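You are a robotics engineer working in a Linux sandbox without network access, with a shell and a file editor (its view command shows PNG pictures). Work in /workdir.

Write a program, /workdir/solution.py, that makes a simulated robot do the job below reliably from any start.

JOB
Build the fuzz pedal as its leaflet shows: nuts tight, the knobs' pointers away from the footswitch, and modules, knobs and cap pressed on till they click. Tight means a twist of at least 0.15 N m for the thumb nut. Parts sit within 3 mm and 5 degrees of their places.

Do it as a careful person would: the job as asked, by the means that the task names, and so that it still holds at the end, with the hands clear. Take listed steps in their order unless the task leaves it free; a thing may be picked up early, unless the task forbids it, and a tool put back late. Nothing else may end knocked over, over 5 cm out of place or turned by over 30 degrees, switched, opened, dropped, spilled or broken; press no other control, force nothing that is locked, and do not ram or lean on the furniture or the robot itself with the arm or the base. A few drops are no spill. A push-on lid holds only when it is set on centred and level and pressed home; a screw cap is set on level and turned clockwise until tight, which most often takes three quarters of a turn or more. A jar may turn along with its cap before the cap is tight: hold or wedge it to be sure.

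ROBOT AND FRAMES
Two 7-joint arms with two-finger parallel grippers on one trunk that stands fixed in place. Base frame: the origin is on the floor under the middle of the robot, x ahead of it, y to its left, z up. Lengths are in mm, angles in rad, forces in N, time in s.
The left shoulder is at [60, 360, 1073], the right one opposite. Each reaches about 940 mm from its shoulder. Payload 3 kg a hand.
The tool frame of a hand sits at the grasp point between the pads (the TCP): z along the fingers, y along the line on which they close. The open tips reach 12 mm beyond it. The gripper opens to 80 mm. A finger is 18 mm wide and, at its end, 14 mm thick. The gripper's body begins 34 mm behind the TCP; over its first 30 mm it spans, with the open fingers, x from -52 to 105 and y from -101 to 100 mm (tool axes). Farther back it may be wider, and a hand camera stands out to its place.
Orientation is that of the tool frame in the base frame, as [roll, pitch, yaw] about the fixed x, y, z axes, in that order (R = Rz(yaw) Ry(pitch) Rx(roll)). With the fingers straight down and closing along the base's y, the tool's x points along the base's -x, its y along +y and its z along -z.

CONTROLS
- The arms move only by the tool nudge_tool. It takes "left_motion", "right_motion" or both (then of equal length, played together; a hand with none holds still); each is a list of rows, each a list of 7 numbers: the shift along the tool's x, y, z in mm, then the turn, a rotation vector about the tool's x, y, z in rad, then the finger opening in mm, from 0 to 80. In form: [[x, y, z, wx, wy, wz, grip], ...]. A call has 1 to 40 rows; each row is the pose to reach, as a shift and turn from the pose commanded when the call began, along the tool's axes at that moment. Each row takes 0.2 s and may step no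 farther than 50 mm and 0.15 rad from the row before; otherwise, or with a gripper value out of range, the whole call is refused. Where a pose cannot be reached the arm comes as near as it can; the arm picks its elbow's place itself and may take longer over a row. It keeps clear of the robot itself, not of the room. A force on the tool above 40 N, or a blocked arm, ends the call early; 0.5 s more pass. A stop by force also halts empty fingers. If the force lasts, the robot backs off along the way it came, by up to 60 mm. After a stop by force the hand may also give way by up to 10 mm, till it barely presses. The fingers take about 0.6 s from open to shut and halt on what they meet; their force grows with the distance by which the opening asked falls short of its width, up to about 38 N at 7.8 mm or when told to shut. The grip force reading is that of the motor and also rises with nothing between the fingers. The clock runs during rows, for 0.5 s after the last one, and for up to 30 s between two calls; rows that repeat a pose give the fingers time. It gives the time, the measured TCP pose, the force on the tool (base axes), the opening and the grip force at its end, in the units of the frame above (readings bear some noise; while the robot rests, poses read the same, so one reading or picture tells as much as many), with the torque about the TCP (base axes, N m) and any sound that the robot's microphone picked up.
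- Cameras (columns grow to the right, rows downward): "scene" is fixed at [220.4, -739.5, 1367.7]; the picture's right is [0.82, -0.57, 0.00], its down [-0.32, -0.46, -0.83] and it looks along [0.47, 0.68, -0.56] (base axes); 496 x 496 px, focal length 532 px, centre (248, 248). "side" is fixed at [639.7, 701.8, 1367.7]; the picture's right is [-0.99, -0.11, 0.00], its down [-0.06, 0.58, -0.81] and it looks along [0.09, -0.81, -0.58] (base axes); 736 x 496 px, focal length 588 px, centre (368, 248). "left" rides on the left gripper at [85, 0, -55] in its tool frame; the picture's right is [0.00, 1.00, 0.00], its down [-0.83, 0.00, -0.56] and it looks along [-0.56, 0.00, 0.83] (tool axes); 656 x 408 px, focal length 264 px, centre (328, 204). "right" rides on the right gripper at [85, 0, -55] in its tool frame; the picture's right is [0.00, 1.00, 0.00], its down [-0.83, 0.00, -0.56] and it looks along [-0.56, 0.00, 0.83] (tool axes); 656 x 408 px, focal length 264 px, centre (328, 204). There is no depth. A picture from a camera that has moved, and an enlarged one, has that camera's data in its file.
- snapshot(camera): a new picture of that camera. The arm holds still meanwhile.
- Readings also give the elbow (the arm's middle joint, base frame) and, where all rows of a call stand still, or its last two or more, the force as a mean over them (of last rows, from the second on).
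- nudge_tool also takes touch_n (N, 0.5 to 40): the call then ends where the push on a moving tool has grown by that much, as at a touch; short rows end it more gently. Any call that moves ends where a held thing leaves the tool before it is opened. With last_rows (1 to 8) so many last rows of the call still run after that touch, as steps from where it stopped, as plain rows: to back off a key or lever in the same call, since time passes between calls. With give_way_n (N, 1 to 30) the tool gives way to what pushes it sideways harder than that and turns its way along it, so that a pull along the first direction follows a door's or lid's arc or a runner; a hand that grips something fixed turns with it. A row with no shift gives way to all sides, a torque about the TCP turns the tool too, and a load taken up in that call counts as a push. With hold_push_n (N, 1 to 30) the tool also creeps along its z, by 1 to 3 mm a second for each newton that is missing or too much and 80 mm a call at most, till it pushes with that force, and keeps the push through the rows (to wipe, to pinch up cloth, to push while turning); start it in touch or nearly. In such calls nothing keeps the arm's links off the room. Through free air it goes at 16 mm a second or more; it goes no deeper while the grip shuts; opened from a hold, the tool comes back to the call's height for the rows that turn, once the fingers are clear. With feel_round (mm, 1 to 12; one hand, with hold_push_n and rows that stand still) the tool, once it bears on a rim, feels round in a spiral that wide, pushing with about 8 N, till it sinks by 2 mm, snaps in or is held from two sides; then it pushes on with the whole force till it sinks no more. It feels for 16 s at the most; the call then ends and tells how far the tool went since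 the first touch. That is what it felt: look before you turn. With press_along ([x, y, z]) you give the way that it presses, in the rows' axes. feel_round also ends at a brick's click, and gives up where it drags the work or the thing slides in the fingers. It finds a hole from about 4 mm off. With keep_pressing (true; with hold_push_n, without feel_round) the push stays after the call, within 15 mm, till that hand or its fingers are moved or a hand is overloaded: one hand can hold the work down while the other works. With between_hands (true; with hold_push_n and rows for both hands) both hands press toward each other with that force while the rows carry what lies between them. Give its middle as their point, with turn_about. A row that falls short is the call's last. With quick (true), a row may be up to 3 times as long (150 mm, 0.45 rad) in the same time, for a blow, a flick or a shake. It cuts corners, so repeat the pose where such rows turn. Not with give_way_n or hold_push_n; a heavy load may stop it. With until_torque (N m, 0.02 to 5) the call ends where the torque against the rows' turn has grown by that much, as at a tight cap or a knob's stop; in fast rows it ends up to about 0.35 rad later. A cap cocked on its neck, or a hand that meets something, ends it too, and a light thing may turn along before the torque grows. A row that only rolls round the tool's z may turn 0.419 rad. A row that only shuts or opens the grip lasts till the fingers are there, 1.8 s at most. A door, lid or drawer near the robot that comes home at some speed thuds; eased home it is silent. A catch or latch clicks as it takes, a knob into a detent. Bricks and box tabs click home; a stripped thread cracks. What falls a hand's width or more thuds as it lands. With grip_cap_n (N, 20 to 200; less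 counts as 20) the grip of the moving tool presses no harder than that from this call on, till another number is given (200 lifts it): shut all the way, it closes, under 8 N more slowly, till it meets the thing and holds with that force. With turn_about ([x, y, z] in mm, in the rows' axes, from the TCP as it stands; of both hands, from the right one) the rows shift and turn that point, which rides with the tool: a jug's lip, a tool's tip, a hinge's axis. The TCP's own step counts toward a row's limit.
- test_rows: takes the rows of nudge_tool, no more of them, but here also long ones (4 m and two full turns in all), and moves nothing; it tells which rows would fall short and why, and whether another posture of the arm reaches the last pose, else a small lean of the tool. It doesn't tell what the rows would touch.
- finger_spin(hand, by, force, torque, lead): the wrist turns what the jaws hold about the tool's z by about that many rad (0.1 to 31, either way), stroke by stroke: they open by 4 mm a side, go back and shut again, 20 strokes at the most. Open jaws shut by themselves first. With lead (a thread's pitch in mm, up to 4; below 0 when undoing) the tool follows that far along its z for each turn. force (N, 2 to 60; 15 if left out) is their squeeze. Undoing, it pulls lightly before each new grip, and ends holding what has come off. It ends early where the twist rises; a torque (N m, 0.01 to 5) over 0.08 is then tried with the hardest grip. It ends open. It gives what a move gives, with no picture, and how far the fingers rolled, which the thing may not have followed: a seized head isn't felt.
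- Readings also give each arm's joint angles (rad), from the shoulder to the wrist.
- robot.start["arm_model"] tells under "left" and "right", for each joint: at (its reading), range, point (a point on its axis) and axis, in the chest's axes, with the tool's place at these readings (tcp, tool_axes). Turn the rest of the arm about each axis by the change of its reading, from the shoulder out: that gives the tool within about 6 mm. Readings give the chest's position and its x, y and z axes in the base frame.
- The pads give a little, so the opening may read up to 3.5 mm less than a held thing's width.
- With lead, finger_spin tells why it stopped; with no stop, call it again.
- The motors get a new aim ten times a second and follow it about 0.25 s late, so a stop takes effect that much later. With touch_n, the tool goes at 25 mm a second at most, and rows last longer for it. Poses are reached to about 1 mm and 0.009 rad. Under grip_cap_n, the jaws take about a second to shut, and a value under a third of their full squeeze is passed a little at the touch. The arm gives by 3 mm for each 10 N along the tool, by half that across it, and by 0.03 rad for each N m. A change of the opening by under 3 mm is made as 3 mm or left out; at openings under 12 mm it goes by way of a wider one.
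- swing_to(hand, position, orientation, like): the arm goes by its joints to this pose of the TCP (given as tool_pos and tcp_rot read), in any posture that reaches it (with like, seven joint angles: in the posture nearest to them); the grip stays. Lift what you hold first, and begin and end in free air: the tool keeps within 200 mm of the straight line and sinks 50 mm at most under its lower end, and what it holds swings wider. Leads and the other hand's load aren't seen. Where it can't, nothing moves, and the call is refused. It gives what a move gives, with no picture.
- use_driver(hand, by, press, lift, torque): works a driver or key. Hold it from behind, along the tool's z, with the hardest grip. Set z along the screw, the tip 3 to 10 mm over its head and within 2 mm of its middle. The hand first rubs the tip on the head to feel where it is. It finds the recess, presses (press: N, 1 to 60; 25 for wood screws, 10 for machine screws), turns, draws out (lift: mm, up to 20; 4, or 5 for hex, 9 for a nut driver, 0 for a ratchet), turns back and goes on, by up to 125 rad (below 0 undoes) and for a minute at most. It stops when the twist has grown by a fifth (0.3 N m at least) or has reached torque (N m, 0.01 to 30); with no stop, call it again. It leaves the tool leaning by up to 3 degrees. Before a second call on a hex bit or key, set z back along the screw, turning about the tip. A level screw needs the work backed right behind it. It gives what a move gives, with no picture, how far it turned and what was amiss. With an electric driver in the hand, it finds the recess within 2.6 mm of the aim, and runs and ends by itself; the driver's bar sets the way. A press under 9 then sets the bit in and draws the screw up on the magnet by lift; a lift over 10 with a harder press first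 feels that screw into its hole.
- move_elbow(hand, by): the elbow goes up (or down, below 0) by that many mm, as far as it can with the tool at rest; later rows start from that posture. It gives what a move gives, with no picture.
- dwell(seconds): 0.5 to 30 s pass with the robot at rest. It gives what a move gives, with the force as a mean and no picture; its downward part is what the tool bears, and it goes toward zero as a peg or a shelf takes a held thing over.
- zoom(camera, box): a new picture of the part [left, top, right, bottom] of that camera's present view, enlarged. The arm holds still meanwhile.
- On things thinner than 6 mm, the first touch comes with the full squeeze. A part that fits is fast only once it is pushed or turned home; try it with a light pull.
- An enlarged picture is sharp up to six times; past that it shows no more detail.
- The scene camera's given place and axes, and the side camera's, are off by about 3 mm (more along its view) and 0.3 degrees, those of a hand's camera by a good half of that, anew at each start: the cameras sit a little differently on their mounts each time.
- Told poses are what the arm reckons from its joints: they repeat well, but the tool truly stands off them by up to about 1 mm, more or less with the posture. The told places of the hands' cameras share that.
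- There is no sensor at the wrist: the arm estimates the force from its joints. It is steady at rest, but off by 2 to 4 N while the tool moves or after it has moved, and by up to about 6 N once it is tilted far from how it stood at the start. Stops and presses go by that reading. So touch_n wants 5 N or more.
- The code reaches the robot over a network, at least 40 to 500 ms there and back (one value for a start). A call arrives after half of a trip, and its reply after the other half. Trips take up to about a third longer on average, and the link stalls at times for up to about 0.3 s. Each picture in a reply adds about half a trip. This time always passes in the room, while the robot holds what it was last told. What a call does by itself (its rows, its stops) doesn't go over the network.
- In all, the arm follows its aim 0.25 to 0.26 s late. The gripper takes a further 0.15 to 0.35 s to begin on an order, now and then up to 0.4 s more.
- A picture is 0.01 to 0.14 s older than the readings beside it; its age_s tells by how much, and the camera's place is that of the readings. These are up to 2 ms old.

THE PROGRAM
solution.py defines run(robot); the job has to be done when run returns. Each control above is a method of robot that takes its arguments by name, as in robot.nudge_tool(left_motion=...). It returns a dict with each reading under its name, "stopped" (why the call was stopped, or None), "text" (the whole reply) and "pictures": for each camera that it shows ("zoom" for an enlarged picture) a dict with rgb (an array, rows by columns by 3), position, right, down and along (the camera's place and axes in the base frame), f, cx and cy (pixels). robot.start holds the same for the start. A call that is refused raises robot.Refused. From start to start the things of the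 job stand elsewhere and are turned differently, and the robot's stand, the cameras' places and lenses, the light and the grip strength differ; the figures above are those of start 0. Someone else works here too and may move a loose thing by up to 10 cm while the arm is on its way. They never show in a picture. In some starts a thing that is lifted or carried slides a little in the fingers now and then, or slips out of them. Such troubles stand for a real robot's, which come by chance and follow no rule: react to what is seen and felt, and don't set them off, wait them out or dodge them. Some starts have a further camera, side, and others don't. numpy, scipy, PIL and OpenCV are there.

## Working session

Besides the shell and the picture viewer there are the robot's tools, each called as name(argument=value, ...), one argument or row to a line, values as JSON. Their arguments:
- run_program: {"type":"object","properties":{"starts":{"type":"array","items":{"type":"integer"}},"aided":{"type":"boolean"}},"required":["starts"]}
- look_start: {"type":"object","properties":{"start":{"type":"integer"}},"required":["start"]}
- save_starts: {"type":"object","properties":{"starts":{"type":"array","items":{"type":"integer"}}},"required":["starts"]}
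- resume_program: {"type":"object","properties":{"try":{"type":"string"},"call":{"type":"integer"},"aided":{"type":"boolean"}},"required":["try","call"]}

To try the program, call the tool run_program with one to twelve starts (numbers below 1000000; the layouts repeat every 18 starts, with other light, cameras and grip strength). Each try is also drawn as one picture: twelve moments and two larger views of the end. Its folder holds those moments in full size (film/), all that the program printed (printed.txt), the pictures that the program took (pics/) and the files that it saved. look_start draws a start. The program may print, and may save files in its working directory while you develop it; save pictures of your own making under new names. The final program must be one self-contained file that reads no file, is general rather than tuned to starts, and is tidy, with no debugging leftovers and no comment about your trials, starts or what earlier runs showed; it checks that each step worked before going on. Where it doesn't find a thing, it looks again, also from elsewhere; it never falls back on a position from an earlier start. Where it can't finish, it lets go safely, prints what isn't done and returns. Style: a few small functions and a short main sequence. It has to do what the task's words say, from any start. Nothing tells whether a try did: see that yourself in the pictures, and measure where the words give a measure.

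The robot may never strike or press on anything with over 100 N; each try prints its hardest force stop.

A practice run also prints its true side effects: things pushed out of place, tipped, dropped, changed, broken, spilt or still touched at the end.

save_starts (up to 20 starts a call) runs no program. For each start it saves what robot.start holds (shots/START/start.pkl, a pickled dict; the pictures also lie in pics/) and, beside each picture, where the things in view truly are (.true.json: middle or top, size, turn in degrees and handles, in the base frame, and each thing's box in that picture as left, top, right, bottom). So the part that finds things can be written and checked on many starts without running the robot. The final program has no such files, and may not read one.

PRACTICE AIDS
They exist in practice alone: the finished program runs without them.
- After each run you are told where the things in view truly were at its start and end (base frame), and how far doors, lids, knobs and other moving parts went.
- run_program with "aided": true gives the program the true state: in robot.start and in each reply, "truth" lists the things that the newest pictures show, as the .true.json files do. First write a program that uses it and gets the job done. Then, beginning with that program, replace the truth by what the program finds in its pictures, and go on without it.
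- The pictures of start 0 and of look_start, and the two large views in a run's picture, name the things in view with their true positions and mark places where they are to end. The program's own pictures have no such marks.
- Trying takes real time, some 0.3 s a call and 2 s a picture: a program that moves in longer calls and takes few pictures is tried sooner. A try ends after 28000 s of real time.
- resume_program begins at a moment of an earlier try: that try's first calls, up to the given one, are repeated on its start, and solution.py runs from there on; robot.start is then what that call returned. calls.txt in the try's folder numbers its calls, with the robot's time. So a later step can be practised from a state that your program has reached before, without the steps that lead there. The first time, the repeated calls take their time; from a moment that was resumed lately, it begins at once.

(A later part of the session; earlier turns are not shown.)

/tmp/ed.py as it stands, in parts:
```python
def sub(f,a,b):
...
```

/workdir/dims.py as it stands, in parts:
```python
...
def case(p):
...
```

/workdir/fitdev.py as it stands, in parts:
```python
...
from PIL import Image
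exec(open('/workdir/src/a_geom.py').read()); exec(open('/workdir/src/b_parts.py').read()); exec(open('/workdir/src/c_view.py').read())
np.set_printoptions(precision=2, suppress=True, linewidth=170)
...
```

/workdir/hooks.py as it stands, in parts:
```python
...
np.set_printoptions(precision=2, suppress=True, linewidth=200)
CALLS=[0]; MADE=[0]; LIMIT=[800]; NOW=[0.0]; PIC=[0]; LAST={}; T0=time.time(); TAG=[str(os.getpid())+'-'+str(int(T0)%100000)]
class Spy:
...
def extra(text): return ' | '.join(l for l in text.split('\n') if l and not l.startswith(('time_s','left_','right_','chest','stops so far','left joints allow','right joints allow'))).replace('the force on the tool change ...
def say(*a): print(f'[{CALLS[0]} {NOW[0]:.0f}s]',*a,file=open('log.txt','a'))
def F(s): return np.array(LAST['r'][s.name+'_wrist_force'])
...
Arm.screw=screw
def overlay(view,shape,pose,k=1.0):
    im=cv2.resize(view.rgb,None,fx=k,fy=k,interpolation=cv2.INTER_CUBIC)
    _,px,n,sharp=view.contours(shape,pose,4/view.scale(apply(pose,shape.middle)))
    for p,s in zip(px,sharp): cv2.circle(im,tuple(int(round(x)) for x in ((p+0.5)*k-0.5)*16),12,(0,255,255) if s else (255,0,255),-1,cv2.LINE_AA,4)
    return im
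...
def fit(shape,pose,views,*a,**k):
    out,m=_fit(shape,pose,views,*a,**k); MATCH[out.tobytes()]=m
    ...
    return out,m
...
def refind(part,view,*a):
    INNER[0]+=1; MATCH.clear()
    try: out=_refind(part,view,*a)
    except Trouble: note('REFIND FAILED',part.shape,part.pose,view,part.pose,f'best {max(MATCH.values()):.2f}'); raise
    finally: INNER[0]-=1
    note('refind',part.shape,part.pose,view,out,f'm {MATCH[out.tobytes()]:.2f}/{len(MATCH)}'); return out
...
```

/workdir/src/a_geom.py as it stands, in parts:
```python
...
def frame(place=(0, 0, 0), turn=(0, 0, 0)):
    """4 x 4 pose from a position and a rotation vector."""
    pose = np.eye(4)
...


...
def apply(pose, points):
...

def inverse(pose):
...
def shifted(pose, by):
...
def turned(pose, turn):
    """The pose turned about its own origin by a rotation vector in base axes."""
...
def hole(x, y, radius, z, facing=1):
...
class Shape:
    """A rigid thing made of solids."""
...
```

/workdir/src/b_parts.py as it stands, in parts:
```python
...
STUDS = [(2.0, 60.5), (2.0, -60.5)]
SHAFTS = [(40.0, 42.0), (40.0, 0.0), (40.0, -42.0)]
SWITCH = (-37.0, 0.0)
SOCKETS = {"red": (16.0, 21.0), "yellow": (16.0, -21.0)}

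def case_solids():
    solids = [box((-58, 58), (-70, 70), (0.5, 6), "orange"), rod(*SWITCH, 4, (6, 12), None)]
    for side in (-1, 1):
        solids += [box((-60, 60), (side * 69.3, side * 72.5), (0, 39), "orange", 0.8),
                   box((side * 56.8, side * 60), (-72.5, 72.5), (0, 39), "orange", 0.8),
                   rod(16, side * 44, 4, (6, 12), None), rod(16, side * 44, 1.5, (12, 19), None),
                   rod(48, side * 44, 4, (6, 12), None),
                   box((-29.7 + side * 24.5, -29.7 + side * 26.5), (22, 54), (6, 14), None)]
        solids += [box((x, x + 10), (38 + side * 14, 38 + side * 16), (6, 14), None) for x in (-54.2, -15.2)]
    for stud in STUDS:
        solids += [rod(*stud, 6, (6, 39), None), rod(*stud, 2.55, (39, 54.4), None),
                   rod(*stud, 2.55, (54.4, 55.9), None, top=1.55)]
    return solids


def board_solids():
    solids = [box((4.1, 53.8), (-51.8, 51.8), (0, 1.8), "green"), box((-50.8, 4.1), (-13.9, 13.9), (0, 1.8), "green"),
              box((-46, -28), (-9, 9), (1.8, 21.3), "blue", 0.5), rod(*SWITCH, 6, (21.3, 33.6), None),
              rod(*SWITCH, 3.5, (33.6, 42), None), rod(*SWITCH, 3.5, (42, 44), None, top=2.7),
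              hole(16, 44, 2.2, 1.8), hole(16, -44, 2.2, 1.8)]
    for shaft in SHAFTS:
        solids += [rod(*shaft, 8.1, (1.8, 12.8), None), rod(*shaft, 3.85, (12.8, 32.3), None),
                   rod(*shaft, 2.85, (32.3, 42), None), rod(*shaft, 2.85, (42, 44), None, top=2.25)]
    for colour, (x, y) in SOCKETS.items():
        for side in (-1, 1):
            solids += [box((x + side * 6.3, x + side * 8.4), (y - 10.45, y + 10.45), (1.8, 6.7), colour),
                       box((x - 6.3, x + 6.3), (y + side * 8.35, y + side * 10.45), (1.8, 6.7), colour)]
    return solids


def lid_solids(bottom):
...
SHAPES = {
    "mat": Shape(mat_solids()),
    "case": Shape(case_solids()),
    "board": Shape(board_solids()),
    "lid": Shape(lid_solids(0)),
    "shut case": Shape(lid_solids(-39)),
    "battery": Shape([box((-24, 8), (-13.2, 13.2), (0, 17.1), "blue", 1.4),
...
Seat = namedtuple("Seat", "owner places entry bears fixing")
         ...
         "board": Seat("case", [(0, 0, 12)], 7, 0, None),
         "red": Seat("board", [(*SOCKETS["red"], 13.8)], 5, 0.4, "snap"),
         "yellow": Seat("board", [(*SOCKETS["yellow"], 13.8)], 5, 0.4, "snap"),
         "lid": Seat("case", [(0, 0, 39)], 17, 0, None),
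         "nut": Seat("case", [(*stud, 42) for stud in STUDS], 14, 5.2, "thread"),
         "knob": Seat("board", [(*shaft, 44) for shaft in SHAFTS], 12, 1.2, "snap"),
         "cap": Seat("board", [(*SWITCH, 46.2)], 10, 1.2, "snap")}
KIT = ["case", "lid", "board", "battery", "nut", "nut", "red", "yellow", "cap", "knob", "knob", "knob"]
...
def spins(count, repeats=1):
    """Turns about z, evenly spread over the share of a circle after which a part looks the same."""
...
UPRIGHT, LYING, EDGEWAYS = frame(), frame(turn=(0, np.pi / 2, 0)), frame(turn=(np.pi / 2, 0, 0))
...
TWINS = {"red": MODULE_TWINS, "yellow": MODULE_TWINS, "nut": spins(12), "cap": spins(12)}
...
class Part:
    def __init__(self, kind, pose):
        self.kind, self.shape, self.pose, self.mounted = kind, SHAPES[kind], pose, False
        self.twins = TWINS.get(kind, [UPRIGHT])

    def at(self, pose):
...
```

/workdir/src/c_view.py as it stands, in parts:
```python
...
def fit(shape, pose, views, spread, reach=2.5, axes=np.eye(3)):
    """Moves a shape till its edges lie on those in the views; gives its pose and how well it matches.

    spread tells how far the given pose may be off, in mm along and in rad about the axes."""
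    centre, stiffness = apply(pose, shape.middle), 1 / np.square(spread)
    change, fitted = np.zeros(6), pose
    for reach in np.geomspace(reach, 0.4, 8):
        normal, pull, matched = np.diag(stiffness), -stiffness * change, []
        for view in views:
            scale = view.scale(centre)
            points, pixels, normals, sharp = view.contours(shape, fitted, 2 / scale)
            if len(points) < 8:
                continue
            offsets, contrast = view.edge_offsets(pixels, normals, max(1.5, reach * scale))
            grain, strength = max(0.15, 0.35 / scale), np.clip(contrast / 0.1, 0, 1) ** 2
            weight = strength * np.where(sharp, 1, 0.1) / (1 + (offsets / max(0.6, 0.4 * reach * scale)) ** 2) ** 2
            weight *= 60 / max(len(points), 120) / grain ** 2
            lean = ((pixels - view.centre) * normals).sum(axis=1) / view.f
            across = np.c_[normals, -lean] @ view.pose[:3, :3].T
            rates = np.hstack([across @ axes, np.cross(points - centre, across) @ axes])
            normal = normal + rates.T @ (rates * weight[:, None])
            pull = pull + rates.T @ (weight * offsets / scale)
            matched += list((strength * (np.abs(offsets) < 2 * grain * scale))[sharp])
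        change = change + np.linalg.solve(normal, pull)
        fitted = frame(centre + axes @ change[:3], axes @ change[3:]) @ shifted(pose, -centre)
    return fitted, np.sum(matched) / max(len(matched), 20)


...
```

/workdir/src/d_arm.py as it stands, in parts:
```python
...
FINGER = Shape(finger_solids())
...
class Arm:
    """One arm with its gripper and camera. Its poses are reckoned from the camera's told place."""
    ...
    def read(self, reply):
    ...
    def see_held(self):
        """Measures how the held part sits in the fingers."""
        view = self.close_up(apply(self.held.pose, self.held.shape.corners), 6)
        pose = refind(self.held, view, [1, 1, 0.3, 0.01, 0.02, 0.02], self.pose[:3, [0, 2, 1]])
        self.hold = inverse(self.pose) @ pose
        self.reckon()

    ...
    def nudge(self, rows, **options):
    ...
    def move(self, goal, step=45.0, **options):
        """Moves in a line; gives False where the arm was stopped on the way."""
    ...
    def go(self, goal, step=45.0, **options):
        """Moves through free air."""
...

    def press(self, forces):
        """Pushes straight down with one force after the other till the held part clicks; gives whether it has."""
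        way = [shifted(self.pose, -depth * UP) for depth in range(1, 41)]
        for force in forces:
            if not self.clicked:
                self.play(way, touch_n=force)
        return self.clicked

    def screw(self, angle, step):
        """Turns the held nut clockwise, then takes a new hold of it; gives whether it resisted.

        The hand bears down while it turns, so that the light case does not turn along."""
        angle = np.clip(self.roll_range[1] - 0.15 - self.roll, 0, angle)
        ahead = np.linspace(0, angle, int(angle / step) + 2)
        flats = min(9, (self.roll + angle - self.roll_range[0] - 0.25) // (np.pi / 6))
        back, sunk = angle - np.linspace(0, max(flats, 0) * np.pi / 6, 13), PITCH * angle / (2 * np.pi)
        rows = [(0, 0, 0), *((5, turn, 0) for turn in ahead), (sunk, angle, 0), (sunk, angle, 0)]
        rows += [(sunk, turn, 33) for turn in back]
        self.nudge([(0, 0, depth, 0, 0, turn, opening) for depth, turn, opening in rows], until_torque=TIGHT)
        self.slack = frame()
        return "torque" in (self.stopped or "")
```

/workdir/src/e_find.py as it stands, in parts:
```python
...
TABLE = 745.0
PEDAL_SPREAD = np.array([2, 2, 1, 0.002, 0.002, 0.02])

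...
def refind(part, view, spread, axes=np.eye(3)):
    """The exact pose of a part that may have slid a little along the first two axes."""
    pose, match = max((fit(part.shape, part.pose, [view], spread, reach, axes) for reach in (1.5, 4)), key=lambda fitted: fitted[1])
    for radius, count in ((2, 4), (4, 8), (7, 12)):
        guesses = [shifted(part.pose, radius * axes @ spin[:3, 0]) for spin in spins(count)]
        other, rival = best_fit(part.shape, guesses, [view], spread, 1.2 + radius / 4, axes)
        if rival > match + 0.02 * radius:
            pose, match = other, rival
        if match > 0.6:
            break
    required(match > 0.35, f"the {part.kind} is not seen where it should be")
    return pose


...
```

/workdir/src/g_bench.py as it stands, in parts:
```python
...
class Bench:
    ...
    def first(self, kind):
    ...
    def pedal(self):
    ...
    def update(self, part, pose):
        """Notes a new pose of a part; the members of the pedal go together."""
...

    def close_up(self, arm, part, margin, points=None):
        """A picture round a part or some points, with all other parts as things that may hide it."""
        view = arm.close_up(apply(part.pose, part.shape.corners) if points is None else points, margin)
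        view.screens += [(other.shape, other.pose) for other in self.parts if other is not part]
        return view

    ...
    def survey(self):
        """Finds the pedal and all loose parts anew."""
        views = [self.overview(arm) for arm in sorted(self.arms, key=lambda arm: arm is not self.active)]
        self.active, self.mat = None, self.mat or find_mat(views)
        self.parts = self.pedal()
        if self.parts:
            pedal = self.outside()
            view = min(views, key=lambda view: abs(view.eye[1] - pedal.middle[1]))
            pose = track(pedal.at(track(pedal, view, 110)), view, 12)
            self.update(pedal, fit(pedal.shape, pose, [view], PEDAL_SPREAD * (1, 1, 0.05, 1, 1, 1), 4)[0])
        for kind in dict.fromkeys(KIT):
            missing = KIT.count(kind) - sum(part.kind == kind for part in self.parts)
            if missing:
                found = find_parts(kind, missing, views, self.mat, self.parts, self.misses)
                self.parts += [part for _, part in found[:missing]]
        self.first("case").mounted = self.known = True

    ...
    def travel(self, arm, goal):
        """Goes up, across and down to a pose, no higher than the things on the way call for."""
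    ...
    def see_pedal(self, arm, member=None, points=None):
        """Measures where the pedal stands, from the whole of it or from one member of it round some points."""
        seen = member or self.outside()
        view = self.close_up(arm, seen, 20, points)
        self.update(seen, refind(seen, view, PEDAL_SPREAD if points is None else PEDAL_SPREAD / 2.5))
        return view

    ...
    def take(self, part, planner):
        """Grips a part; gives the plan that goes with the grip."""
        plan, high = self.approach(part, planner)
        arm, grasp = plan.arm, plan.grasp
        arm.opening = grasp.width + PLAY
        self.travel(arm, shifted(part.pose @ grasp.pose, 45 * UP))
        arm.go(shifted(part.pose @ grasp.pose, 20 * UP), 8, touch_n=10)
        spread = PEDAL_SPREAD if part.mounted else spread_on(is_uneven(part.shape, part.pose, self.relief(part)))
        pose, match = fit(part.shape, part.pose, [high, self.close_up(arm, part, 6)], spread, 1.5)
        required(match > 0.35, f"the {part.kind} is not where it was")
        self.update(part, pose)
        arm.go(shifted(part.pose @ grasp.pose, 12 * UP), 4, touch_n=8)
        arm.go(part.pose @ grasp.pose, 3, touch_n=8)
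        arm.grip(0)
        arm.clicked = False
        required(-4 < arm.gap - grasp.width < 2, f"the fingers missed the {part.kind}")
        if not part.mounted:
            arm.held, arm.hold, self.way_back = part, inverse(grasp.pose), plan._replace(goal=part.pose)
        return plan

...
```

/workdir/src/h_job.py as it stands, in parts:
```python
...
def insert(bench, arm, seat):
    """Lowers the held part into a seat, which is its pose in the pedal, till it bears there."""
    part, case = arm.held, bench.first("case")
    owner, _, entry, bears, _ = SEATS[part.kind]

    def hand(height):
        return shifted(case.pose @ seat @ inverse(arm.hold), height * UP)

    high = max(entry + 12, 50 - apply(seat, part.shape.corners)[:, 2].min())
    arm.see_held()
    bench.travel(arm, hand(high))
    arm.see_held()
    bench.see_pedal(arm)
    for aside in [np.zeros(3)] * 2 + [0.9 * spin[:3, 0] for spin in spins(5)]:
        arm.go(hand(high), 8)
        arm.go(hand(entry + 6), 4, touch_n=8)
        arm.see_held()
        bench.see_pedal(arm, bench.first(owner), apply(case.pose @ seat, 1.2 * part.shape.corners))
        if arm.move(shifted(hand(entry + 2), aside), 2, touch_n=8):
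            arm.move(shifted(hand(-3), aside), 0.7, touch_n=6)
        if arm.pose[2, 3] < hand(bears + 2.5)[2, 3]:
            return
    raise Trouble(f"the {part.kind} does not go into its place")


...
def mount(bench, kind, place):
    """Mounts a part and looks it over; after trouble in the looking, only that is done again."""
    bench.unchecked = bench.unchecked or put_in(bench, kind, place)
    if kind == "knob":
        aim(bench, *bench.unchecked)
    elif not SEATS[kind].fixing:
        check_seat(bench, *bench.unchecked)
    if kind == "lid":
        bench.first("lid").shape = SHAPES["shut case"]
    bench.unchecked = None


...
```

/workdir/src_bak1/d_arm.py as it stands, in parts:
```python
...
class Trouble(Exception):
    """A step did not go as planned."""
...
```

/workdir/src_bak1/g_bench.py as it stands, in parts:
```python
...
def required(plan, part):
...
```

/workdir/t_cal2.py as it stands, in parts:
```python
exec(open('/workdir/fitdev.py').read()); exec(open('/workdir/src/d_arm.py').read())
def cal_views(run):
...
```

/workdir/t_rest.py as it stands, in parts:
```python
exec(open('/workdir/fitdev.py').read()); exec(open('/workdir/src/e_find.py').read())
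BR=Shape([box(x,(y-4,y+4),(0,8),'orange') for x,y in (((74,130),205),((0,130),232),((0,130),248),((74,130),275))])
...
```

```bash
cd /workdir; python3 - <<'EOF'
exec(open('/tmp/ed.py').read())
sub('b_parts.py','''def case_solids():
''','''def peg(place, radius, tip, z):
    """A rod that narrows to its tip."""
    return [rod(*place, radius, z[:2], None), rod(*place, radius, z[1:], None, top=tip)]


def stud_solids(base):
    return [solid for stud in STUDS for solid in peg(stud, 2.55, 1.55, np.add(base, (39, 54.4, 55.9)))]


def shaft_solids(base):
    z = np.add(base, (12.8, 21.3, 32.3, 33.6, 42, 44))
    solids = [rod(*SWITCH, 6, z[[1, 3]], None), *peg(SWITCH, 3.5, 2.7, z[3:])]
    for shaft in SHAFTS:
        solids += [rod(*shaft, 3.85, z[[0, 2]], None), *peg(shaft, 2.85, 2.25, z[[2, 4, 5]])]
    return solids


def case_solids():
''')
sub('b_parts.py','''    for stud in STUDS:
        solids += [rod(*stud, 6, (6, 39), None), rod(*stud, 2.55, (39, 54.4), None),
                   rod(*stud, 2.55, (54.4, 55.9), None, top=1.55)]
    return solids
''','''    return solids + [rod(*stud, 6, (6, 39), None) for stud in STUDS] + stud_solids(0)
''')
sub('b_parts.py','''              box((-46, -28), (-9, 9), (1.8, 21.3), "blue", 0.5), rod(*SWITCH, 6, (21.3, 33.6), None),
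              rod(*SWITCH, 3.5, (33.6, 42), None), rod(*SWITCH, 3.5, (42, 44), None, top=2.7),
              hole(16, 44, 2.2, 1.8), hole(16, -44, 2.2, 1.8)]
    for shaft in SHAFTS:
        solids += [rod(*shaft, 8.1, (1.8, 12.8), None), rod(*shaft, 3.85, (12.8, 32.3), None),
                   rod(*shaft, 2.85, (32.3, 42), None), rod(*shaft, 2.85, (42, 44), None, top=2.25)]
''','''              box((-46, -28), (-9, 9), (1.8, 21.3), "blue", 0.5), hole(16, 44, 2.2, 1.8), hole(16, -44, 2.2, 1.8),
              *(rod(*shaft, 8.1, (1.8, 12.8), None) for shaft in SHAFTS), *shaft_solids(0)]
''')
sub('b_parts.py','Shape(lid_solids(-39))','Shape(lid_solids(-39) + stud_solids(-39) + shaft_solids(-27))')
sub('b_parts.py','''13.8)], 5, 0.4, "snap"),
         "yellow": Seat("board", [(*SOCKETS["yellow"], 13.8)], 5, 0.4, "snap"),''','''13.8)], 5, 0.2, "snap"),
         "yellow": Seat("board", [(*SOCKETS["yellow"], 13.8)], 5, 0.2, "snap"),''')
sub('b_parts.py','"nut": Seat("case",','"nut": Seat("lid",')
sub('b_parts.py','"knob": Seat("board",','"knob": Seat("lid",')
sub('b_parts.py','"cap": Seat("board",','"cap": Seat("lid",')
sub('b_parts.py','''        self.kind, self.shape, self.pose, self.mounted = kind, SHAPES[kind], pose, False
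        self.twins = TWINS.get(kind, [UPRIGHT])
''','''        self.kind, self.shape, self.pose, self.twins = kind, SHAPES[kind], pose, TWINS.get(kind, [UPRIGHT])
        self.mounted = self.covered = False
''')
sub('g_bench.py','for other in self.parts if other is not part]\n        return view','for other in self.parts if other is not part and not other.covered]\n        return view')
sub('h_job.py','''    if kind == "lid":
        bench.first("lid").shape = SHAPES["shut case"]
''','''    if kind == "lid":
        bench.note_shut()
''')
sub('g_bench.py','''    def close_up(self, arm, part, margin, points=None):''','''    def note_shut(self):
        """From now on the lid stands for the whole outside of the pedal."""
        self.first("lid").shape = SHAPES["shut case"]
        for member in self.pedal():
            member.covered = member.kind != "lid"

    def close_up(self, arm, part, margin, points=None):''')
sub('g_bench.py','''        self.update(seen, refind(seen, view, PEDAL_SPREAD if points is None else PEDAL_SPREAD / 2.5))
''','''        if points is None:
            self.update(seen, best_fit(seen.shape, [seen.pose, track(seen, view, 30)], [view], PEDAL_SPREAD)[0])
        self.update(seen, refind(seen, view, PEDAL_SPREAD))
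''')
sub('g_bench.py','PEDAL_SPREAD * (1, 1, 0.05, 1, 1, 1), 4)','PEDAL_SPREAD, 4)')
sub('e_find.py','PEDAL_SPREAD = np.array([2, 2, 1, 0.002, 0.002, 0.02])','PEDAL_SPREAD = [2, 2, 0.12, 0.0007, 0.0007, 0.02]')
sub('e_find.py','''    """The exact pose of a part that may have slid a little along the first two axes."""
    pose, match = max((fit(part.shape, part.pose, [view], spread, reach, axes) for reach in (1.5, 4)), key=lambda fitted: fitted[1])
    for radius, count in ((2, 4), (4, 8), (7, 12)):
        guesses = [shifted(part.pose, radius * axes @ spin[:3, 0]) for spin in spins(count)]
''','''    """The exact pose of a part that may have slid a little along the first two axes or turned about the third."""
    pose, match = fit(part.shape, part.pose, [view], spread, 1.5, axes)
    for radius, count in ((2, 4), (4, 8), (7, 12)):
        guesses = [shifted(part.pose, radius * axes @ spin[:3, 0]) for spin in spins(count)]
        guesses += [turned(part.pose, way * radius / part.shape.radius * axes[:, 2]) for way in (-1, 1)]
''')
sub('c_view.py','''        normal, pull, matched = np.diag(stiffness), -stiffness * change, []
''','''        normal, pull, matches = np.diag(stiffness), -stiffness * change, []
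''')
sub('c_view.py','''            matched += list((strength * (np.abs(offsets) < 2 * grain * scale))[sharp])
''','''            matches.append(strength[sharp & (np.abs(offsets) < 2 * grain * scale)].sum() / max(sharp.sum(), 20))
''')
sub('c_view.py','return fitted, np.sum(matched) / max(len(matched), 20)','return fitted, min(matches, default=0)')
sub('d_arm.py','[1, 1, 0.3, 0.01, 0.02, 0.02]','[1, 0.08, 0.3, 0.01, 0.02, 0.02]')
sub('d_arm.py','angle = np.clip(self.roll_range[1] - 0.15 - self.roll, 0, angle)','angle = max(0, min(angle, self.roll_range[1] - 0.15 - self.roll))')
sub('d_arm.py','''    def press(self, forces):''','''    def feel(self):
        """Feels round with the held part, which bears on a rim, till it sinks in."""
        self.nudge([(0, 0, 0, 0, 0, 0, self.opening)] * 2, hold_push_n=8, feel_round=2.5)
        self.slack = frame()

    def press(self, forces):''')
sub('g_bench.py','''            arm.held, arm.hold, self.way_back = part, inverse(grasp.pose), plan._replace(goal=part.pose)
''','''            arm.held, arm.hold, self.way_back = part, inverse(arm.pose) @ part.pose, plan._replace(goal=part.pose)
''')
sub('g_bench.py','required(match > 0.35, f"the {part.kind} is not where it was")','required(match > 0.3, f"the {part.kind} is not where it was")')
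s=open('/workdir/src/h_job.py').read()
a=s.index('    high = max(entry + 12'); b=s.index('    raise Trouble(f"the {part.kind} does not go into its place")')
s=s[:a]+'''    def is_in():
        return arm.pose[2, 3] < hand(bears + 2.5)[2, 3]

    high = max(entry + 14, 50 - apply(seat, part.shape.corners)[:, 2].min())
    arm.see_held()
    for _ in range(4):
        bench.travel(arm, hand(high))
        arm.see_held()
        bench.see_pedal(arm)
        arm.go(hand(high), 8)
        arm.go(hand(entry + 9), 4, touch_n=8)
        arm.see_held()
        bench.see_pedal(arm, bench.first(owner), apply(case.pose @ seat, 1.2 * part.shape.corners))
        if arm.move(hand(entry + 2), 2, touch_n=8):
            arm.move(hand(-3), 0.7, touch_n=6)
        if not is_in():
            arm.feel()
        if is_in():
            return
'''+s[b:]
open('/workdir/src/h_job.py','w').write(s)
s=open('/workdir/hooks.py').read()
s=s.replace('''def overlay(''','''_feel=Arm.feel
def feel(s):
    p=s.pose[:3,3]; _feel(s); say('  FEEL',s.pose[:3,3]-p,'F',F(s),extra(LAST['r'].get('text','')))
Arm.feel=feel
def sname(shape): return next(n for n,x in SHAPES.items() if x is shape) if shape is not FINGER else 'FINGER'
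def dump(what,part,view,args):
    pickle.dump(dict(what=what,call=CALLS[0],kind=part.kind,shape=sname(part.shape),pose=part.pose,args=args,jpg=cv2.imencode('.jpg',view.rgb,[1,96])[1],f=view.f,centre=view.centre,cam=view.pose,grey=view.grey,screens=[(sname(a),b) for a,b in view.screens],truth=LAST['r'].get('truth')),open('fits.pkl','ab'))
_track=track
def track(part,view,span):
    if view.rgb.shape[1]<=656: dump('track',part,view,(span,))
    return _track(part,view,span)
_best_fit=best_fit
def best_fit(*a):
    INNER[0]+=1
    try: return _best_fit(*a)
    finally: INNER[0]-=1
def overlay(''')
s=s.replace('''    INNER[0]+=1; MATCH.clear()
    try: out=_refind''','''    INNER[0]+=1; MATCH.clear(); dump('refind',part,view,a)
    try: out=_refind''')
s=s.replace("LIMIT=[800]","LIMIT=[900]")
open('/workdir/hooks.py','w').write(s)
EOF
grep -n "def screw" -A14 src/d_arm.py | head -20; echo "exec(open('/workdir/lib.py').read()); exec(open('/workdir/hooks.py').read())" > solution.py; python3 -c "exec(open('solution.py').read())"; python3 t_plan.py 0 | cut -c1-200
```

```text
224:    def screw(self, angle, step):
225-        """Turns the held nut clockwise, then takes a new hold of it; gives whether it resisted.
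226-
227-        The hand bears down while it turns, so that the light case does not turn along."""
228-        angle = max(0, min(angle, self.roll_range[1] - 0.15 - self.roll))
229-        ahead = np.linspace(0, angle, int(angle / step) + 2)
230-        flats = min(9, (self.roll + angle - self.roll_range[0] - 0.25) // (np.pi / 6))
231-        back, sunk = angle - np.linspace(0, max(flats, 0) * np.pi / 6, 13), PITCH * angle / (2 * np.pi)
232-        rows = [(0, 0, 0), *((5, turn, 0) for turn in ahead), (sunk, angle, 0), (sunk, angle, 0)]
233-        rows += [(sunk, turn, 33) for turn in back]
234-        self.nudge([(0, 0, depth, 0, 0, turn, opening) for depth, turn, opening in rows], until_torque=TIGHT)
235-        self.slack = frame()
236-        return "torque" in (self.stopped or "")
L0 [690.   0.] >yellow(r 0.42 d72) >cap(l 0.00 d79) >red(l 0.42 d42) | case r >board(l 0.08 d143) lid:1.0 2s
```

run_program(
  starts=[36,37,38,44,45,47,48,49,50,51,52,53],
  aided=true,
)

```text
start 36: the program ran to its end; ended at 1046 s after 545 calls; force stops 2, the hardest at 40 N; side effects: none; picture: runs/038_start36/film.png
truly, at the start (base frame, mm): nine volt battery middle [709.0, 253.0, 757.0], turned 131.0 degrees; circuit board middle [882.0, 211.0, 774.0], turned 151.0 degrees; pedal lid middle [879.0, -302.0, 765.0], turned 85.0 degrees; red clipping module middle [639.0, 119.0, 754.0], turned -80.0 degrees; yellow clipping module middle [719.0, -163.0, 754.0], turned 115.0 degrees; thumb nut middle [609.0, -64.0, 754.0], turned -122.0 degrees; thumb nut middle [705.0, -345.0, 754.0], turned -27.0 degrees; pedal knob middle [633.0, -171.0, 756.0], turned -54.0 degrees; pedal knob middle [773.0, -227.0, 756.0], turned 81.0 degrees; pedal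 knob middle [737.0, -481.0, 756.0], turned -42.0 degrees; footswitch cap middle [621.0, -1.0, 754.0], turned 114.0 degrees; pedal board middle [753.0, -114.0, 748.0], turned -90.0 degrees; pedal case middle [808.0, -114.0, 776.0], turned -90.0 degrees
truly, at the end (base frame, mm): nine volt battery middle [777.0, -77.0, 763.0], turned -90.0 degrees; circuit board middle [809.0, -115.0, 782.0], turned -90.0 degrees; pedal lid middle [806.0, -113.0, 798.0], turned -90.0 degrees; red clipping module middle [823.0, -94.0, 771.0], turned 90.0 degrees; yellow clipping module middle [823.0, -136.0, 771.0], turned -90.0 degrees; thumb nut middle [809.0, -54.0, 797.0], turned -132.0 degrees; thumb nut middle [809.0, -175.0, 797.0], turned -41.0 degrees; pedal knob middle [847.0, -115.0, 801.0], turned -91.0 degrees; pedal knob middle [847.0, -73.0, 801.0], turned -89.0 degrees; pedal knob middle [847.0, -157.0, 801.0], turned -90.0 degrees; footswitch cap middle [770.0, -115.0, 801.0], turned 79.0 degrees
270 TROUBLE the nut is not where it was attempt>mount>put_in>fetch>take>required
392 TROUBLE the lid is not seen where it should be attempt>mount>put_in>insert>see_pedal>refind>required
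427 TROUBLE the lid is not seen where it should be attempt>mount>put_in>insert>see_pedal>refind>required
real 1742s

start 37: the program ran to its end; ended at 445 s after 186 calls; force stops 0; side effects: none; picture: runs/038_start37/film.png
truly, at the start (base frame, mm): nine volt battery middle [652.0, 292.0, 757.0], turned -128.0 degrees; circuit board middle [812.0, 210.0, 778.0], turned 107.0 degrees; pedal lid middle [854.0, -290.0, 767.0], turned -91.0 degrees; red clipping module middle [606.0, 246.0, 754.0], turned -172.0 degrees; yellow clipping module middle [699.0, -183.0, 754.0], turned -77.0 degrees; thumb nut middle [605.0, -15.0, 754.0], turned -54.0 degrees; thumb nut middle [619.0, -246.0, 754.0], turned -98.0 degrees; pedal knob middle [796.0, -165.0, 756.0], turned 73.0 degrees; pedal knob middle [618.0, -207.0, 756.0], turned -15.0 degrees; pedal knob middle [777.0, -423.0, 756.0], turned 122.0 degrees; footswitch cap middle [723.0, -317.0, 754.0], turned -147.0 degrees; pedal board middle [753.0, -64.0, 748.0], turned -90.0 degrees; pedal case middle [808.0, -64.0, 776.0], turned -90.0 degrees
truly, at the end (base frame, mm): nine volt battery middle [664.0, 31.0, 763.0], turned -85.0 degrees; circuit board middle [690.0, -3.0, 787.0], turned -89.0 degrees; pedal lid middle [854.0, -290.0, 767.0], turned -91.0 degrees; red clipping module middle [606.0, 246.0, 754.0], turned -172.0 degrees; yellow clipping module middle [706.0, -186.0, 754.0], turned -17.0 degrees; thumb nut middle [605.0, -15.0, 754.0], turned -54.0 degrees; thumb nut middle [619.0, -246.0, 754.0], turned -98.0 degrees; pedal knob middle [796.0, -165.0, 756.0], turned 73.0 degrees; pedal knob middle [618.0, -207.0, 756.0], turned -15.0 degrees; pedal knob middle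 [777.0, -423.0, 756.0], turned 122.0 degrees; footswitch cap middle [723.0, -317.0, 754.0], turned -147.0 degrees
98 TROUBLE the board is not seen where it should be attempt>mount>check_seat>seen_in_place>refind>required
115 TROUBLE the case is not seen where it should be attempt>mount>check_seat>seen_in_place>see_pedal>refind>required
132 TROUBLE the case is not seen where it should be attempt>mount>check_seat>seen_in_place>see_pedal>refind>required
149 TROUBLE the case is not seen where it should be attempt>mount>check_seat>seen_in_place>see_pedal>refind>required
166 TROUBLE the case is not seen where it should be attempt>mount>check_seat>seen_in_place>see_pedal>refind>required
183 TROUBLE the case is not seen where it should be run>attempt
Stopped: the case is not seen where it should be. Not done: board, red, yellow, lid, nut, nut, knob, knob, knob, cap
real 658s

start 38: the program ran to its end; ended at 999 s after 501 calls; force stops 2, the hardest at 40 N; side effects: none; picture: runs/038_start38/film.png
truly, at the start (base frame, mm): nine volt battery middle [641.0, 305.0, 757.0], turned 154.0 degrees; circuit board middle [788.0, 346.0, 770.0], turned 110.0 degrees; pedal lid middle [823.0, -259.0, 767.0], turned -90.0 degrees; red clipping module middle [635.0, 156.0, 754.0], turned -32.0 degrees; yellow clipping module middle [751.0, 203.0, 754.0], turned 68.0 degrees; thumb nut middle [684.0, -250.0, 754.0], turned 94.0 degrees; thumb nut middle [620.0, -59.0, 754.0], turned 123.0 degrees; pedal knob middle [610.0, -124.0, 756.0], turned -173.0 degrees; pedal knob middle [719.0, -140.0, 756.0], turned 162.0 degrees; pedal knob middle [734.0, -379.0, 756.0], turned -146.0 degrees; footswitch cap middle [612.0, -351.0, 754.0], turned -56.0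 degrees
truly, at the end (base frame, mm): nine volt battery middle [777.0, 22.0, 763.0], turned -90.0 degrees; circuit board middle [808.0, -15.0, 782.0], turned -90.0 degrees; pedal lid middle [807.0, -15.0, 798.0], turned -90.0 degrees; red clipping module middle [823.0, 6.0, 771.0], turned -90.0 degrees; yellow clipping module middle [823.0, -36.0, 771.0], turned 90.0 degrees; thumb nut middle [809.0, 45.0, 797.0], turned 94.0 degrees; thumb nut middle [809.0, -76.0, 797.0], turned 135.0 degrees; pedal knob middle [847.0, -15.0, 801.0], turned -89.0 degrees; pedal knob middle [847.0, -57.0, 801.0], turned -89.0 degrees; pedal knob middle [847.0, 27.0, 801.0], turned -90.0 degrees; footswitch cap middle [770.0, -15.0, 801.0], turned -31.0 degrees
real 1714s

start 44: the program ran to its end; ended at 737 s after 368 calls; force stops 1, the hardest at 40 N; side effects: none; picture: runs/038_start44/film.png
truly, at the start (base frame, mm): nine volt battery middle [652.0, 439.0, 757.0], turned -86.0 degrees; circuit board middle [763.0, 397.0, 770.0], turned -39.0 degrees; pedal lid middle [803.0, -165.0, 767.0], turned -59.0 degrees; red clipping module middle [630.0, 33.0, 754.0], turned -73.0 degrees; yellow clipping module middle [696.0, 33.0, 754.0], turned -115.0 degrees; thumb nut middle [847.0, 231.0, 754.0], turned -39.0 degrees; thumb nut middle [609.0, 176.0, 754.0], turned -1.0 degrees; pedal knob middle [610.0, -149.0, 756.0], turned 158.0 degrees; pedal knob middle [641.0, -83.0, 756.0], turned 70.0 degrees; pedal knob middle [695.0, -296.0, 751.0], turned 38.0 degrees; footswitch cap middle [689.0, -30.0, 754.0], turned -22.0 degrees; pedal board middle [753.0, 86.0, 748.0], turned -90.0 degrees; pedal case middle [808.0, 86.0, 776.0], turned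 -90.0 degrees
truly, at the end (base frame, mm): nine volt battery middle [661.0, 52.0, 763.0], turned -90.0 degrees; circuit board middle [692.0, 14.0, 782.0], turned -90.0 degrees; pedal lid middle [692.0, 14.0, 798.0], turned -90.0 degrees; red clipping module middle [707.0, 35.0, 771.0], turned 90.0 degrees; yellow clipping module middle [706.0, -7.0, 771.0], turned -90.0 degrees; thumb nut middle [693.0, -47.0, 802.0], turned -180.0 degrees; thumb nut middle [693.0, 74.0, 797.0], turned -30.0 degrees; pedal knob middle [610.0, -149.0, 756.0], turned 158.0 degrees; pedal knob middle [641.0, -83.0, 756.0], turned 70.0 degrees; pedal knob middle [695.0, -296.0, 751.0], turned 40.0 degrees; footswitch cap middle [649.0, -124.0, 754.0], turned -27.0 degrees
350 TROUBLE a nut does not get tight run>attempt>mount>put_in>tighten
Stopped: a nut does not get tight. Not done: nut, knob, knob, knob, cap
real 1211s

start 45: the program ran to its end; ended at 920 s after 477 calls; force stops 2, the hardest at 40 N; side effects: none; picture: runs/038_start45/film.png
truly, at the start (base frame, mm): nine volt battery middle [661.0, 270.0, 757.0], turned 98.0 degrees; circuit board middle [780.0, 296.0, 770.0], turned 13.0 degrees; pedal lid middle [823.0, -309.0, 767.0], turned -90.0 degrees; red clipping module middle [854.0, 97.0, 754.0], turned 66.0 degrees; yellow clipping module middle [635.0, -108.0, 754.0], turned -20.0 degrees; thumb nut middle [600.0, 272.0, 754.0], turned -46.0 degrees; thumb nut middle [759.0, -207.0, 754.0], turned -98.0 degrees; pedal knob middle [687.0, -193.0, 756.0], turned -53.0 degrees; pedal knob middle [620.0, -218.0, 756.0], turned -27.0 degrees; pedal knob middle [697.0, -453.0, 749.0], turned 180.0 degrees; footswitch cap middle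 [842.0, 42.0, 754.0], turned 5.0 degrees; pedal board middle [753.0, -64.0, 748.0], turned -90.0 degrees; pedal case middle [808.0, -64.0, 776.0], turned -90.0 degrees
truly, at the end (base frame, mm): nine volt battery middle [664.0, 29.0, 763.0], turned -82.0 degrees; circuit board middle [701.0, -4.0, 782.0], turned -81.0 degrees; pedal lid middle [700.0, -4.0, 798.0], turned -81.0 degrees; red clipping module middle [713.0, 19.0, 771.0], turned 99.0 degrees; yellow clipping module middle [719.0, -23.0, 771.0], turned -81.0 degrees; thumb nut middle [711.0, -64.0, 802.0], turned -165.0 degrees; thumb nut middle [693.0, 55.0, 797.0], turned -116.0 degrees; pedal knob middle [687.0, -193.0, 756.0], turned -53.0 degrees; pedal knob middle [620.0, -218.0, 756.0], turned -27.0 degrees; pedal knob middle [697.0, -453.0, 749.0], turned 180.0 degrees; footswitch cap middle [722.0, 131.0, 754.0], turned 0.0 degrees
398 TROUBLE the lid is not seen where it should be attempt>mount>put_in>insert>see_pedal>refind>required
459 TROUBLE a nut does not get tight run>attempt>mount>put_in>tighten
Stopped: a nut does not get tight. Not done: nut, knob, knob, knob, cap
real 1412s

start 47: the program ran to its end; ended at 567 s after 292 calls; force stops 0; side effects: none; picture: runs/038_start47/film.png
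truly, at the start (base frame, mm): nine volt battery middle [818.0, 388.0, 757.0], turned 32.0 degrees; circuit board middle [825.0, 281.0, 778.0], turned -90.0 degrees; pedal lid middle [755.0, -180.0, 766.0], turned 7.0 degrees; red clipping module middle [637.0, 33.0, 754.0], turned -66.0 degrees; yellow clipping module middle [745.0, 267.0, 754.0], turned -160.0 degrees; thumb nut middle [614.0, 127.0, 754.0], turned -69.0 degrees; thumb nut middle [617.0, 327.0, 754.0], turned -45.0 degrees; pedal knob middle [650.0, -152.0, 756.0], turned 94.0 degrees; pedal knob middle [609.0, -24.0, 756.0], turned -147.0 degrees; pedal knob middle [693.0, -306.0, 756.0], turned -37.0 degrees; footswitch cap middle [659.0, -81.0, 754.0], turned 95.0 degrees
truly, at the end (base frame, mm): nine volt battery middle [658.0, 52.0, 763.0], turned -90.0 degrees; circuit board middle [690.0, 14.0, 782.0], turned -90.0 degrees; pedal lid middle [689.0, 15.0, 798.0], turned -90.0 degrees; red clipping module middle [704.0, 35.0, 771.0], turned 90.0 degrees; yellow clipping module middle [705.0, -7.0, 771.0], turned -90.0 degrees; thumb nut middle [690.0, 75.0, 797.0], turned -96.0 degrees; thumb nut middle [691.0, -46.0, 802.0], turned -179.0 degrees; pedal knob middle [650.0, -152.0, 756.0], turned 94.0 degrees; pedal knob middle [609.0, -24.0, 756.0], turned -147.0 degrees; pedal knob middle [693.0, -306.0, 756.0], turned -37.0 degrees; footswitch cap middle [659.0, -81.0, 754.0], turned 95.0 degrees
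274 TROUBLE a nut does not get tight run>attempt>mount>put_in>tighten
Stopped: a nut does not get tight. Not done: nut, knob, knob, knob, cap
real 966s

start 48: the program ran to its end; ended at 805 s after 434 calls; force stops 6, the hardest at 47 N; side effects: none; picture: runs/038_start48/film.png
truly, at the start (base frame, mm): nine volt battery middle [627.0, 233.0, 757.0], turned 57.0 degrees; circuit board middle [839.0, 177.0, 778.0], turned 53.0 degrees; pedal lid middle [823.0, -309.0, 767.0], turned -90.0 degrees; red clipping module middle [641.0, 67.0, 754.0], turned -20.0 degrees; yellow clipping module middle [615.0, 184.0, 754.0], turned 107.0 degrees; thumb nut middle [861.0, 57.0, 754.0], turned -41.0 degrees; thumb nut middle [815.0, -200.0, 754.0], turned 1.0 degrees; pedal knob middle [608.0, -29.0, 756.0], turned -137.0 degrees; pedal knob middle [663.0, -100.0, 756.0], turned -57.0 degrees; pedal knob middle [712.0, -410.0, 756.0], turned 23.0 degrees; footswitch cap middle [718.0, -147.0, 754.0], turned -123.0 degrees; pedal board middle [753.0, -64.0, 748.0], turned -90.0 degrees
truly, at the end (base frame, mm): nine volt battery middle [658.0, 55.0, 763.0], turned -87.0 degrees; circuit board middle [691.0, 18.0, 782.0], turned -88.0 degrees; pedal lid middle [690.0, 18.0, 798.0], turned -87.0 degrees; red clipping module middle [705.0, 40.0, 771.0], turned 92.0 degrees; yellow clipping module middle [707.0, -2.0, 771.0], turned 92.0 degrees; thumb nut middle [694.0, -42.0, 802.0], turned 23.0 degrees; thumb nut middle [689.0, 79.0, 797.0], turned 5.0 degrees; pedal knob middle [608.0, -29.0, 756.0], turned -137.0 degrees; pedal knob middle [663.0, -100.0, 756.0], turned -57.0 degrees; pedal knob middle [712.0, -410.0, 756.0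], turned 23.0 degrees; footswitch cap middle [718.0, -147.0, 754.0], turned -123.0 degrees
94 TROUBLE the board is not where it was attempt>mount>put_in>fetch>take>approach>look
416 TROUBLE a nut does not get tight run>attempt>mount>put_in>tighten
Stopped: a nut does not get tight. Not done: nut, knob, knob, knob, cap
real 1419s

start 49: the program ran to its end; ended at 919 s after 457 calls; force stops 0; side effects: none; picture: runs/038_start49/film.png
truly, at the start (base frame, mm): nine volt battery middle [688.0, 335.0, 757.0], turned -1.0 degrees; circuit board middle [828.0, 247.0, 778.0], turned 163.0 degrees; pedal lid middle [823.0, -259.0, 767.0], turned -90.0 degrees; red clipping module middle [607.0, 19.0, 754.0], turned -17.0 degrees; yellow clipping module middle [615.0, -87.0, 754.0], turned 73.0 degrees; thumb nut middle [689.0, -164.0, 754.0], turned -161.0 degrees; thumb nut middle [805.0, -144.0, 754.0], turned -174.0 degrees; pedal knob middle [716.0, -118.0, 756.0], turned 6.0 degrees; pedal knob middle [663.0, -268.0, 756.0], turned 85.0 degrees; pedal knob middle [733.0, -318.0, 756.0], turned -90.0 degrees; footswitch cap middle [600.0, -212.0, 754.0], turned 126.0 degrees
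truly, at the end (base frame, mm): nine volt battery middle [777.0, 23.0, 763.0], turned -89.0 degrees; circuit board middle [808.0, -15.0, 782.0], turned -90.0 degrees; pedal lid middle [807.0, -14.0, 798.0], turned -90.0 degrees; red clipping module middle [823.0, 6.0, 771.0], turned 90.0 degrees; yellow clipping module middle [823.0, -36.0, 771.0], turned 90.0 degrees; thumb nut middle [809.0, 46.0, 797.0], turned -152.0 degrees; thumb nut middle [809.0, -75.0, 797.0], turned 170.0 degrees; pedal knob middle [847.0, -57.0, 801.0], turned -90.0 degrees; pedal knob middle [847.0, -15.0, 801.0], turned -89.0 degrees; pedal knob middle [847.0, 27.0, 801.0], turned -90.0 degrees; footswitch cap middle [770.0, -15.0, 801.0], turned 167.0 degrees
337 TROUBLE the knob is not where it was attempt>mount>put_in>fetch>take>approach>look
real 1655s

start 50: the program ran to its end; ended at 987 s after 469 calls; force stops 2, the hardest at 40 N; side effects: none; picture: runs/038_start50/film.png
truly, at the start (base frame, mm): nine volt battery middle [677.0, 290.0, 757.0], turned -16.0 degrees; circuit board middle [765.0, 392.0, 770.0], turned -93.0 degrees; pedal lid middle [823.0, -209.0, 767.0], turned -90.0 degrees; red clipping module middle [604.0, 61.0, 754.0], turned 155.0 degrees; yellow clipping module middle [632.0, 177.0, 754.0], turned -30.0 degrees; thumb nut middle [636.0, -100.0, 754.0], turned 163.0 degrees; thumb nut middle [608.0, -37.0, 754.0], turned -105.0 degrees; pedal knob middle [681.0, -82.0, 756.0], turned 73.0 degrees; pedal knob middle [799.0, -87.0, 756.0], turned 151.0 degrees; pedal knob middle [647.0, -287.0, 756.0], turned 143.0 degrees; footswitch cap middle [677.0, -167.0, 754.0], turned 39.0 degrees; pedal board middle [753.0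, 36.0, 748.0], turned -90.0 degrees; pedal case middle [808.0, 36.0, 776.0], turned -90.0 degrees
truly, at the end (base frame, mm): nine volt battery middle [777.0, 74.0, 763.0], turned -90.0 degrees; circuit board middle [809.0, 37.0, 782.0], turned -90.0 degrees; pedal lid middle [807.0, 37.0, 798.0], turned -90.0 degrees; red clipping module middle [824.0, 58.0, 771.0], turned 90.0 degrees; yellow clipping module middle [824.0, 16.0, 771.0], turned 90.0 degrees; thumb nut middle [809.0, 97.0, 797.0], turned 137.0 degrees; thumb nut middle [810.0, -24.0, 797.0], turned -126.0 degrees; pedal knob middle [848.0, -5.0, 801.0], turned -90.0 degrees; pedal knob middle [848.0, 37.0, 801.0], turned -91.0 degrees; pedal knob middle [848.0, 79.0, 801.0], turned -90.0 degrees; footswitch cap middle [771.0, 37.0, 801.0], turned 39.0 degrees
414 TROUBLE the cap is not where it was attempt>mount>put_in>fetch>take>approach>look
real 1640s

start 51: the program ran to its end; ended at 440 s after 205 calls; force stops 0; side effects: none; picture: runs/038_start51/film.png
truly, at the start (base frame, mm): nine volt battery middle [760.0, 367.0, 757.0], turned -94.0 degrees; circuit board middle [879.0, 382.0, 777.0], turned -102.0 degrees; pedal lid middle [793.0, -99.0, 765.0], turned 177.0 degrees; red clipping module middle [770.0, 302.0, 754.0], turned 140.0 degrees; yellow clipping module middle [859.0, 249.0, 754.0], turned -8.0 degrees; thumb nut middle [660.0, 72.0, 754.0], turned 136.0 degrees; thumb nut middle [697.0, -4.0, 754.0], turned -18.0 degrees; pedal knob middle [606.0, 110.0, 756.0], turned -138.0 degrees; pedal knob middle [659.0, -67.0, 756.0], turned 54.0 degrees; pedal knob middle [768.0, -247.0, 756.0], turned -94.0 degrees; footswitch cap middle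 [617.0, -129.0, 754.0], turned -177.0 degrees; pedal board middle [753.0, 86.0, 748.0], turned -90.0 degrees
truly, at the end (base frame, mm): nine volt battery middle [660.0, 64.0, 763.0], turned -90.0 degrees; circuit board middle [691.0, 26.0, 782.0], turned -90.0 degrees; pedal lid middle [693.0, -186.0, 759.0], turned -120.0 degrees; red clipping module middle [770.0, 302.0, 754.0], turned 140.0 degrees; yellow clipping module middle [859.0, 249.0, 754.0], turned -8.0 degrees; thumb nut middle [723.0, -80.0, 754.0], turned -174.0 degrees; thumb nut middle [618.0, -80.0, 754.0], turned -9.0 degrees; pedal knob middle [606.0, 110.0, 756.0], turned -138.0 degrees; pedal knob middle [659.0, -67.0, 756.0], turned 54.0 degrees; pedal knob middle [768.0, -247.0, 756.0], turned -94.0 degrees; footswitch cap middle [617.0, -129.0, 754.0], turned -177.0 degrees
128 TROUBLE no way to take the red attempt>mount>put_in>fetch>take>approach>required
143 TROUBLE no way to take the red attempt>mount>put_in>fetch>set_free>required
155 TROUBLE no way to take the red attempt>mount>put_in>fetch>set_free>required
167 TROUBLE no way to take the red attempt>mount>put_in>fetch>set_free>required
183 TROUBLE no way to take the red attempt>mount>put_in>fetch>take>approach>required
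202 TROUBLE no way to take the red run>attempt
Stopped: no way to take the red. Not done: red, yellow, lid, nut, nut, knob, knob, knob, cap
real 607s

start 52: the program ran to its end; ended at 1112 s after 502 calls; force stops 1, the hardest at 43 N; side effects: none; picture: runs/038_start52/film.png
truly, at the start (base frame, mm): nine volt battery middle [677.0, 204.0, 757.0], turned 133.0 degrees; circuit board middle [797.0, 270.0, 770.0], turned 130.0 degrees; pedal lid middle [823.0, -319.0, 767.0], turned 127.0 degrees; red clipping module middle [612.0, 152.0, 754.0], turned -91.0 degrees; yellow clipping module middle [848.0, 96.0, 754.0], turned -90.0 degrees; thumb nut middle [705.0, -280.0, 754.0], turned -3.0 degrees; thumb nut middle [785.0, -180.0, 754.0], turned -167.0 degrees; pedal knob middle [604.0, 7.0, 756.0], turned -59.0 degrees; pedal knob middle [647.0, -245.0, 756.0], turned -101.0 degrees; pedal knob middle [659.0, -381.0, 756.0], turned 170.0 degrees; footswitch cap middle [598.0, -157.0, 754.0], turned 127.0 degrees
truly, at the end (base frame, mm): nine volt battery middle [776.0, -27.0, 763.0], turned -90.0 degrees; circuit board middle [807.0, -63.0, 782.0], turned -90.0 degrees; pedal lid middle [806.0, -63.0, 798.0], turned -90.0 degrees; red clipping module middle [822.0, -42.0, 771.0], turned -90.0 degrees; yellow clipping module middle [822.0, -84.0, 771.0], turned -90.0 degrees; thumb nut middle [808.0, -3.0, 797.0], turned -21.0 degrees; thumb nut middle [808.0, -124.0, 797.0], turned 168.0 degrees; pedal knob middle [846.0, -105.0, 801.0], turned -89.0 degrees; pedal knob middle [846.0, -21.0, 801.0], turned -90.0 degrees; pedal knob middle [846.0, -63.0, 801.0], turned -91.0 degrees; footswitch cap middle [769.0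, -63.0, 801.0], turned 159.0 degrees
real 1879s

start 53: the program ran to its end; ended at 814 s after 427 calls; force stops 1, the hardest at 40 N; side effects: none; picture: runs/038_start53/film.png
truly, at the start (base frame, mm): nine volt battery middle [720.0, 295.0, 757.0], turned -89.0 degrees; circuit board middle [864.0, 326.0, 777.0], turned 104.0 degrees; pedal lid middle [837.0, -147.0, 765.0], turned 2.0 degrees; red clipping module middle [613.0, 263.0, 754.0], turned 47.0 degrees; yellow clipping module middle [607.0, -93.0, 754.0], turned -15.0 degrees; thumb nut middle [621.0, 338.0, 754.0], turned 79.0 degrees; thumb nut middle [660.0, -195.0, 754.0], turned 76.0 degrees; pedal knob middle [618.0, -307.0, 756.0], turned 143.0 degrees; pedal knob middle [608.0, -135.0, 756.0], turned 44.0 degrees; pedal knob middle [739.0, -324.0, 756.0], turned 135.0 degrees; footswitch cap middle [617.0, 15.0, 754.0], turned 98.0 degrees; pedal board middle [753.0, 36.0, 748.0], turned -90.0 degrees; pedal case middle [808.0, 36.0, 776.0], turned -90.0 degrees
truly, at the end (base frame, mm): nine volt battery middle [656.0, 39.0, 763.0], turned -89.0 degrees; circuit board middle [688.0, 1.0, 782.0], turned -89.0 degrees; pedal lid middle [687.0, 1.0, 798.0], turned -89.0 degrees; red clipping module middle [702.0, 22.0, 771.0], turned 91.0 degrees; yellow clipping module middle [703.0, -20.0, 771.0], turned -89.0 degrees; thumb nut middle [690.0, -60.0, 802.0], turned -24.0 degrees; thumb nut middle [688.0, 61.0, 797.0], turned 80.0 degrees; pedal knob middle [618.0, -307.0, 756.0], turned 143.0 degrees; pedal knob middle [608.0, -135.0, 756.0], turned 44.0 degrees; pedal knob middle [739.0, -324.0, 756.0], turned 135.0 degrees; footswitch cap middle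 [602.0, 80.0, 754.0], turned 104.0 degrees
89 TROUBLE the board is not where it was attempt>mount>put_in>fetch>take>approach>look
409 TROUBLE a nut does not get tight run>attempt>mount>put_in>tighten
Stopped: a nut does not get tight. Not done: nut, knob, knob, knob, cap
real 1441s
```

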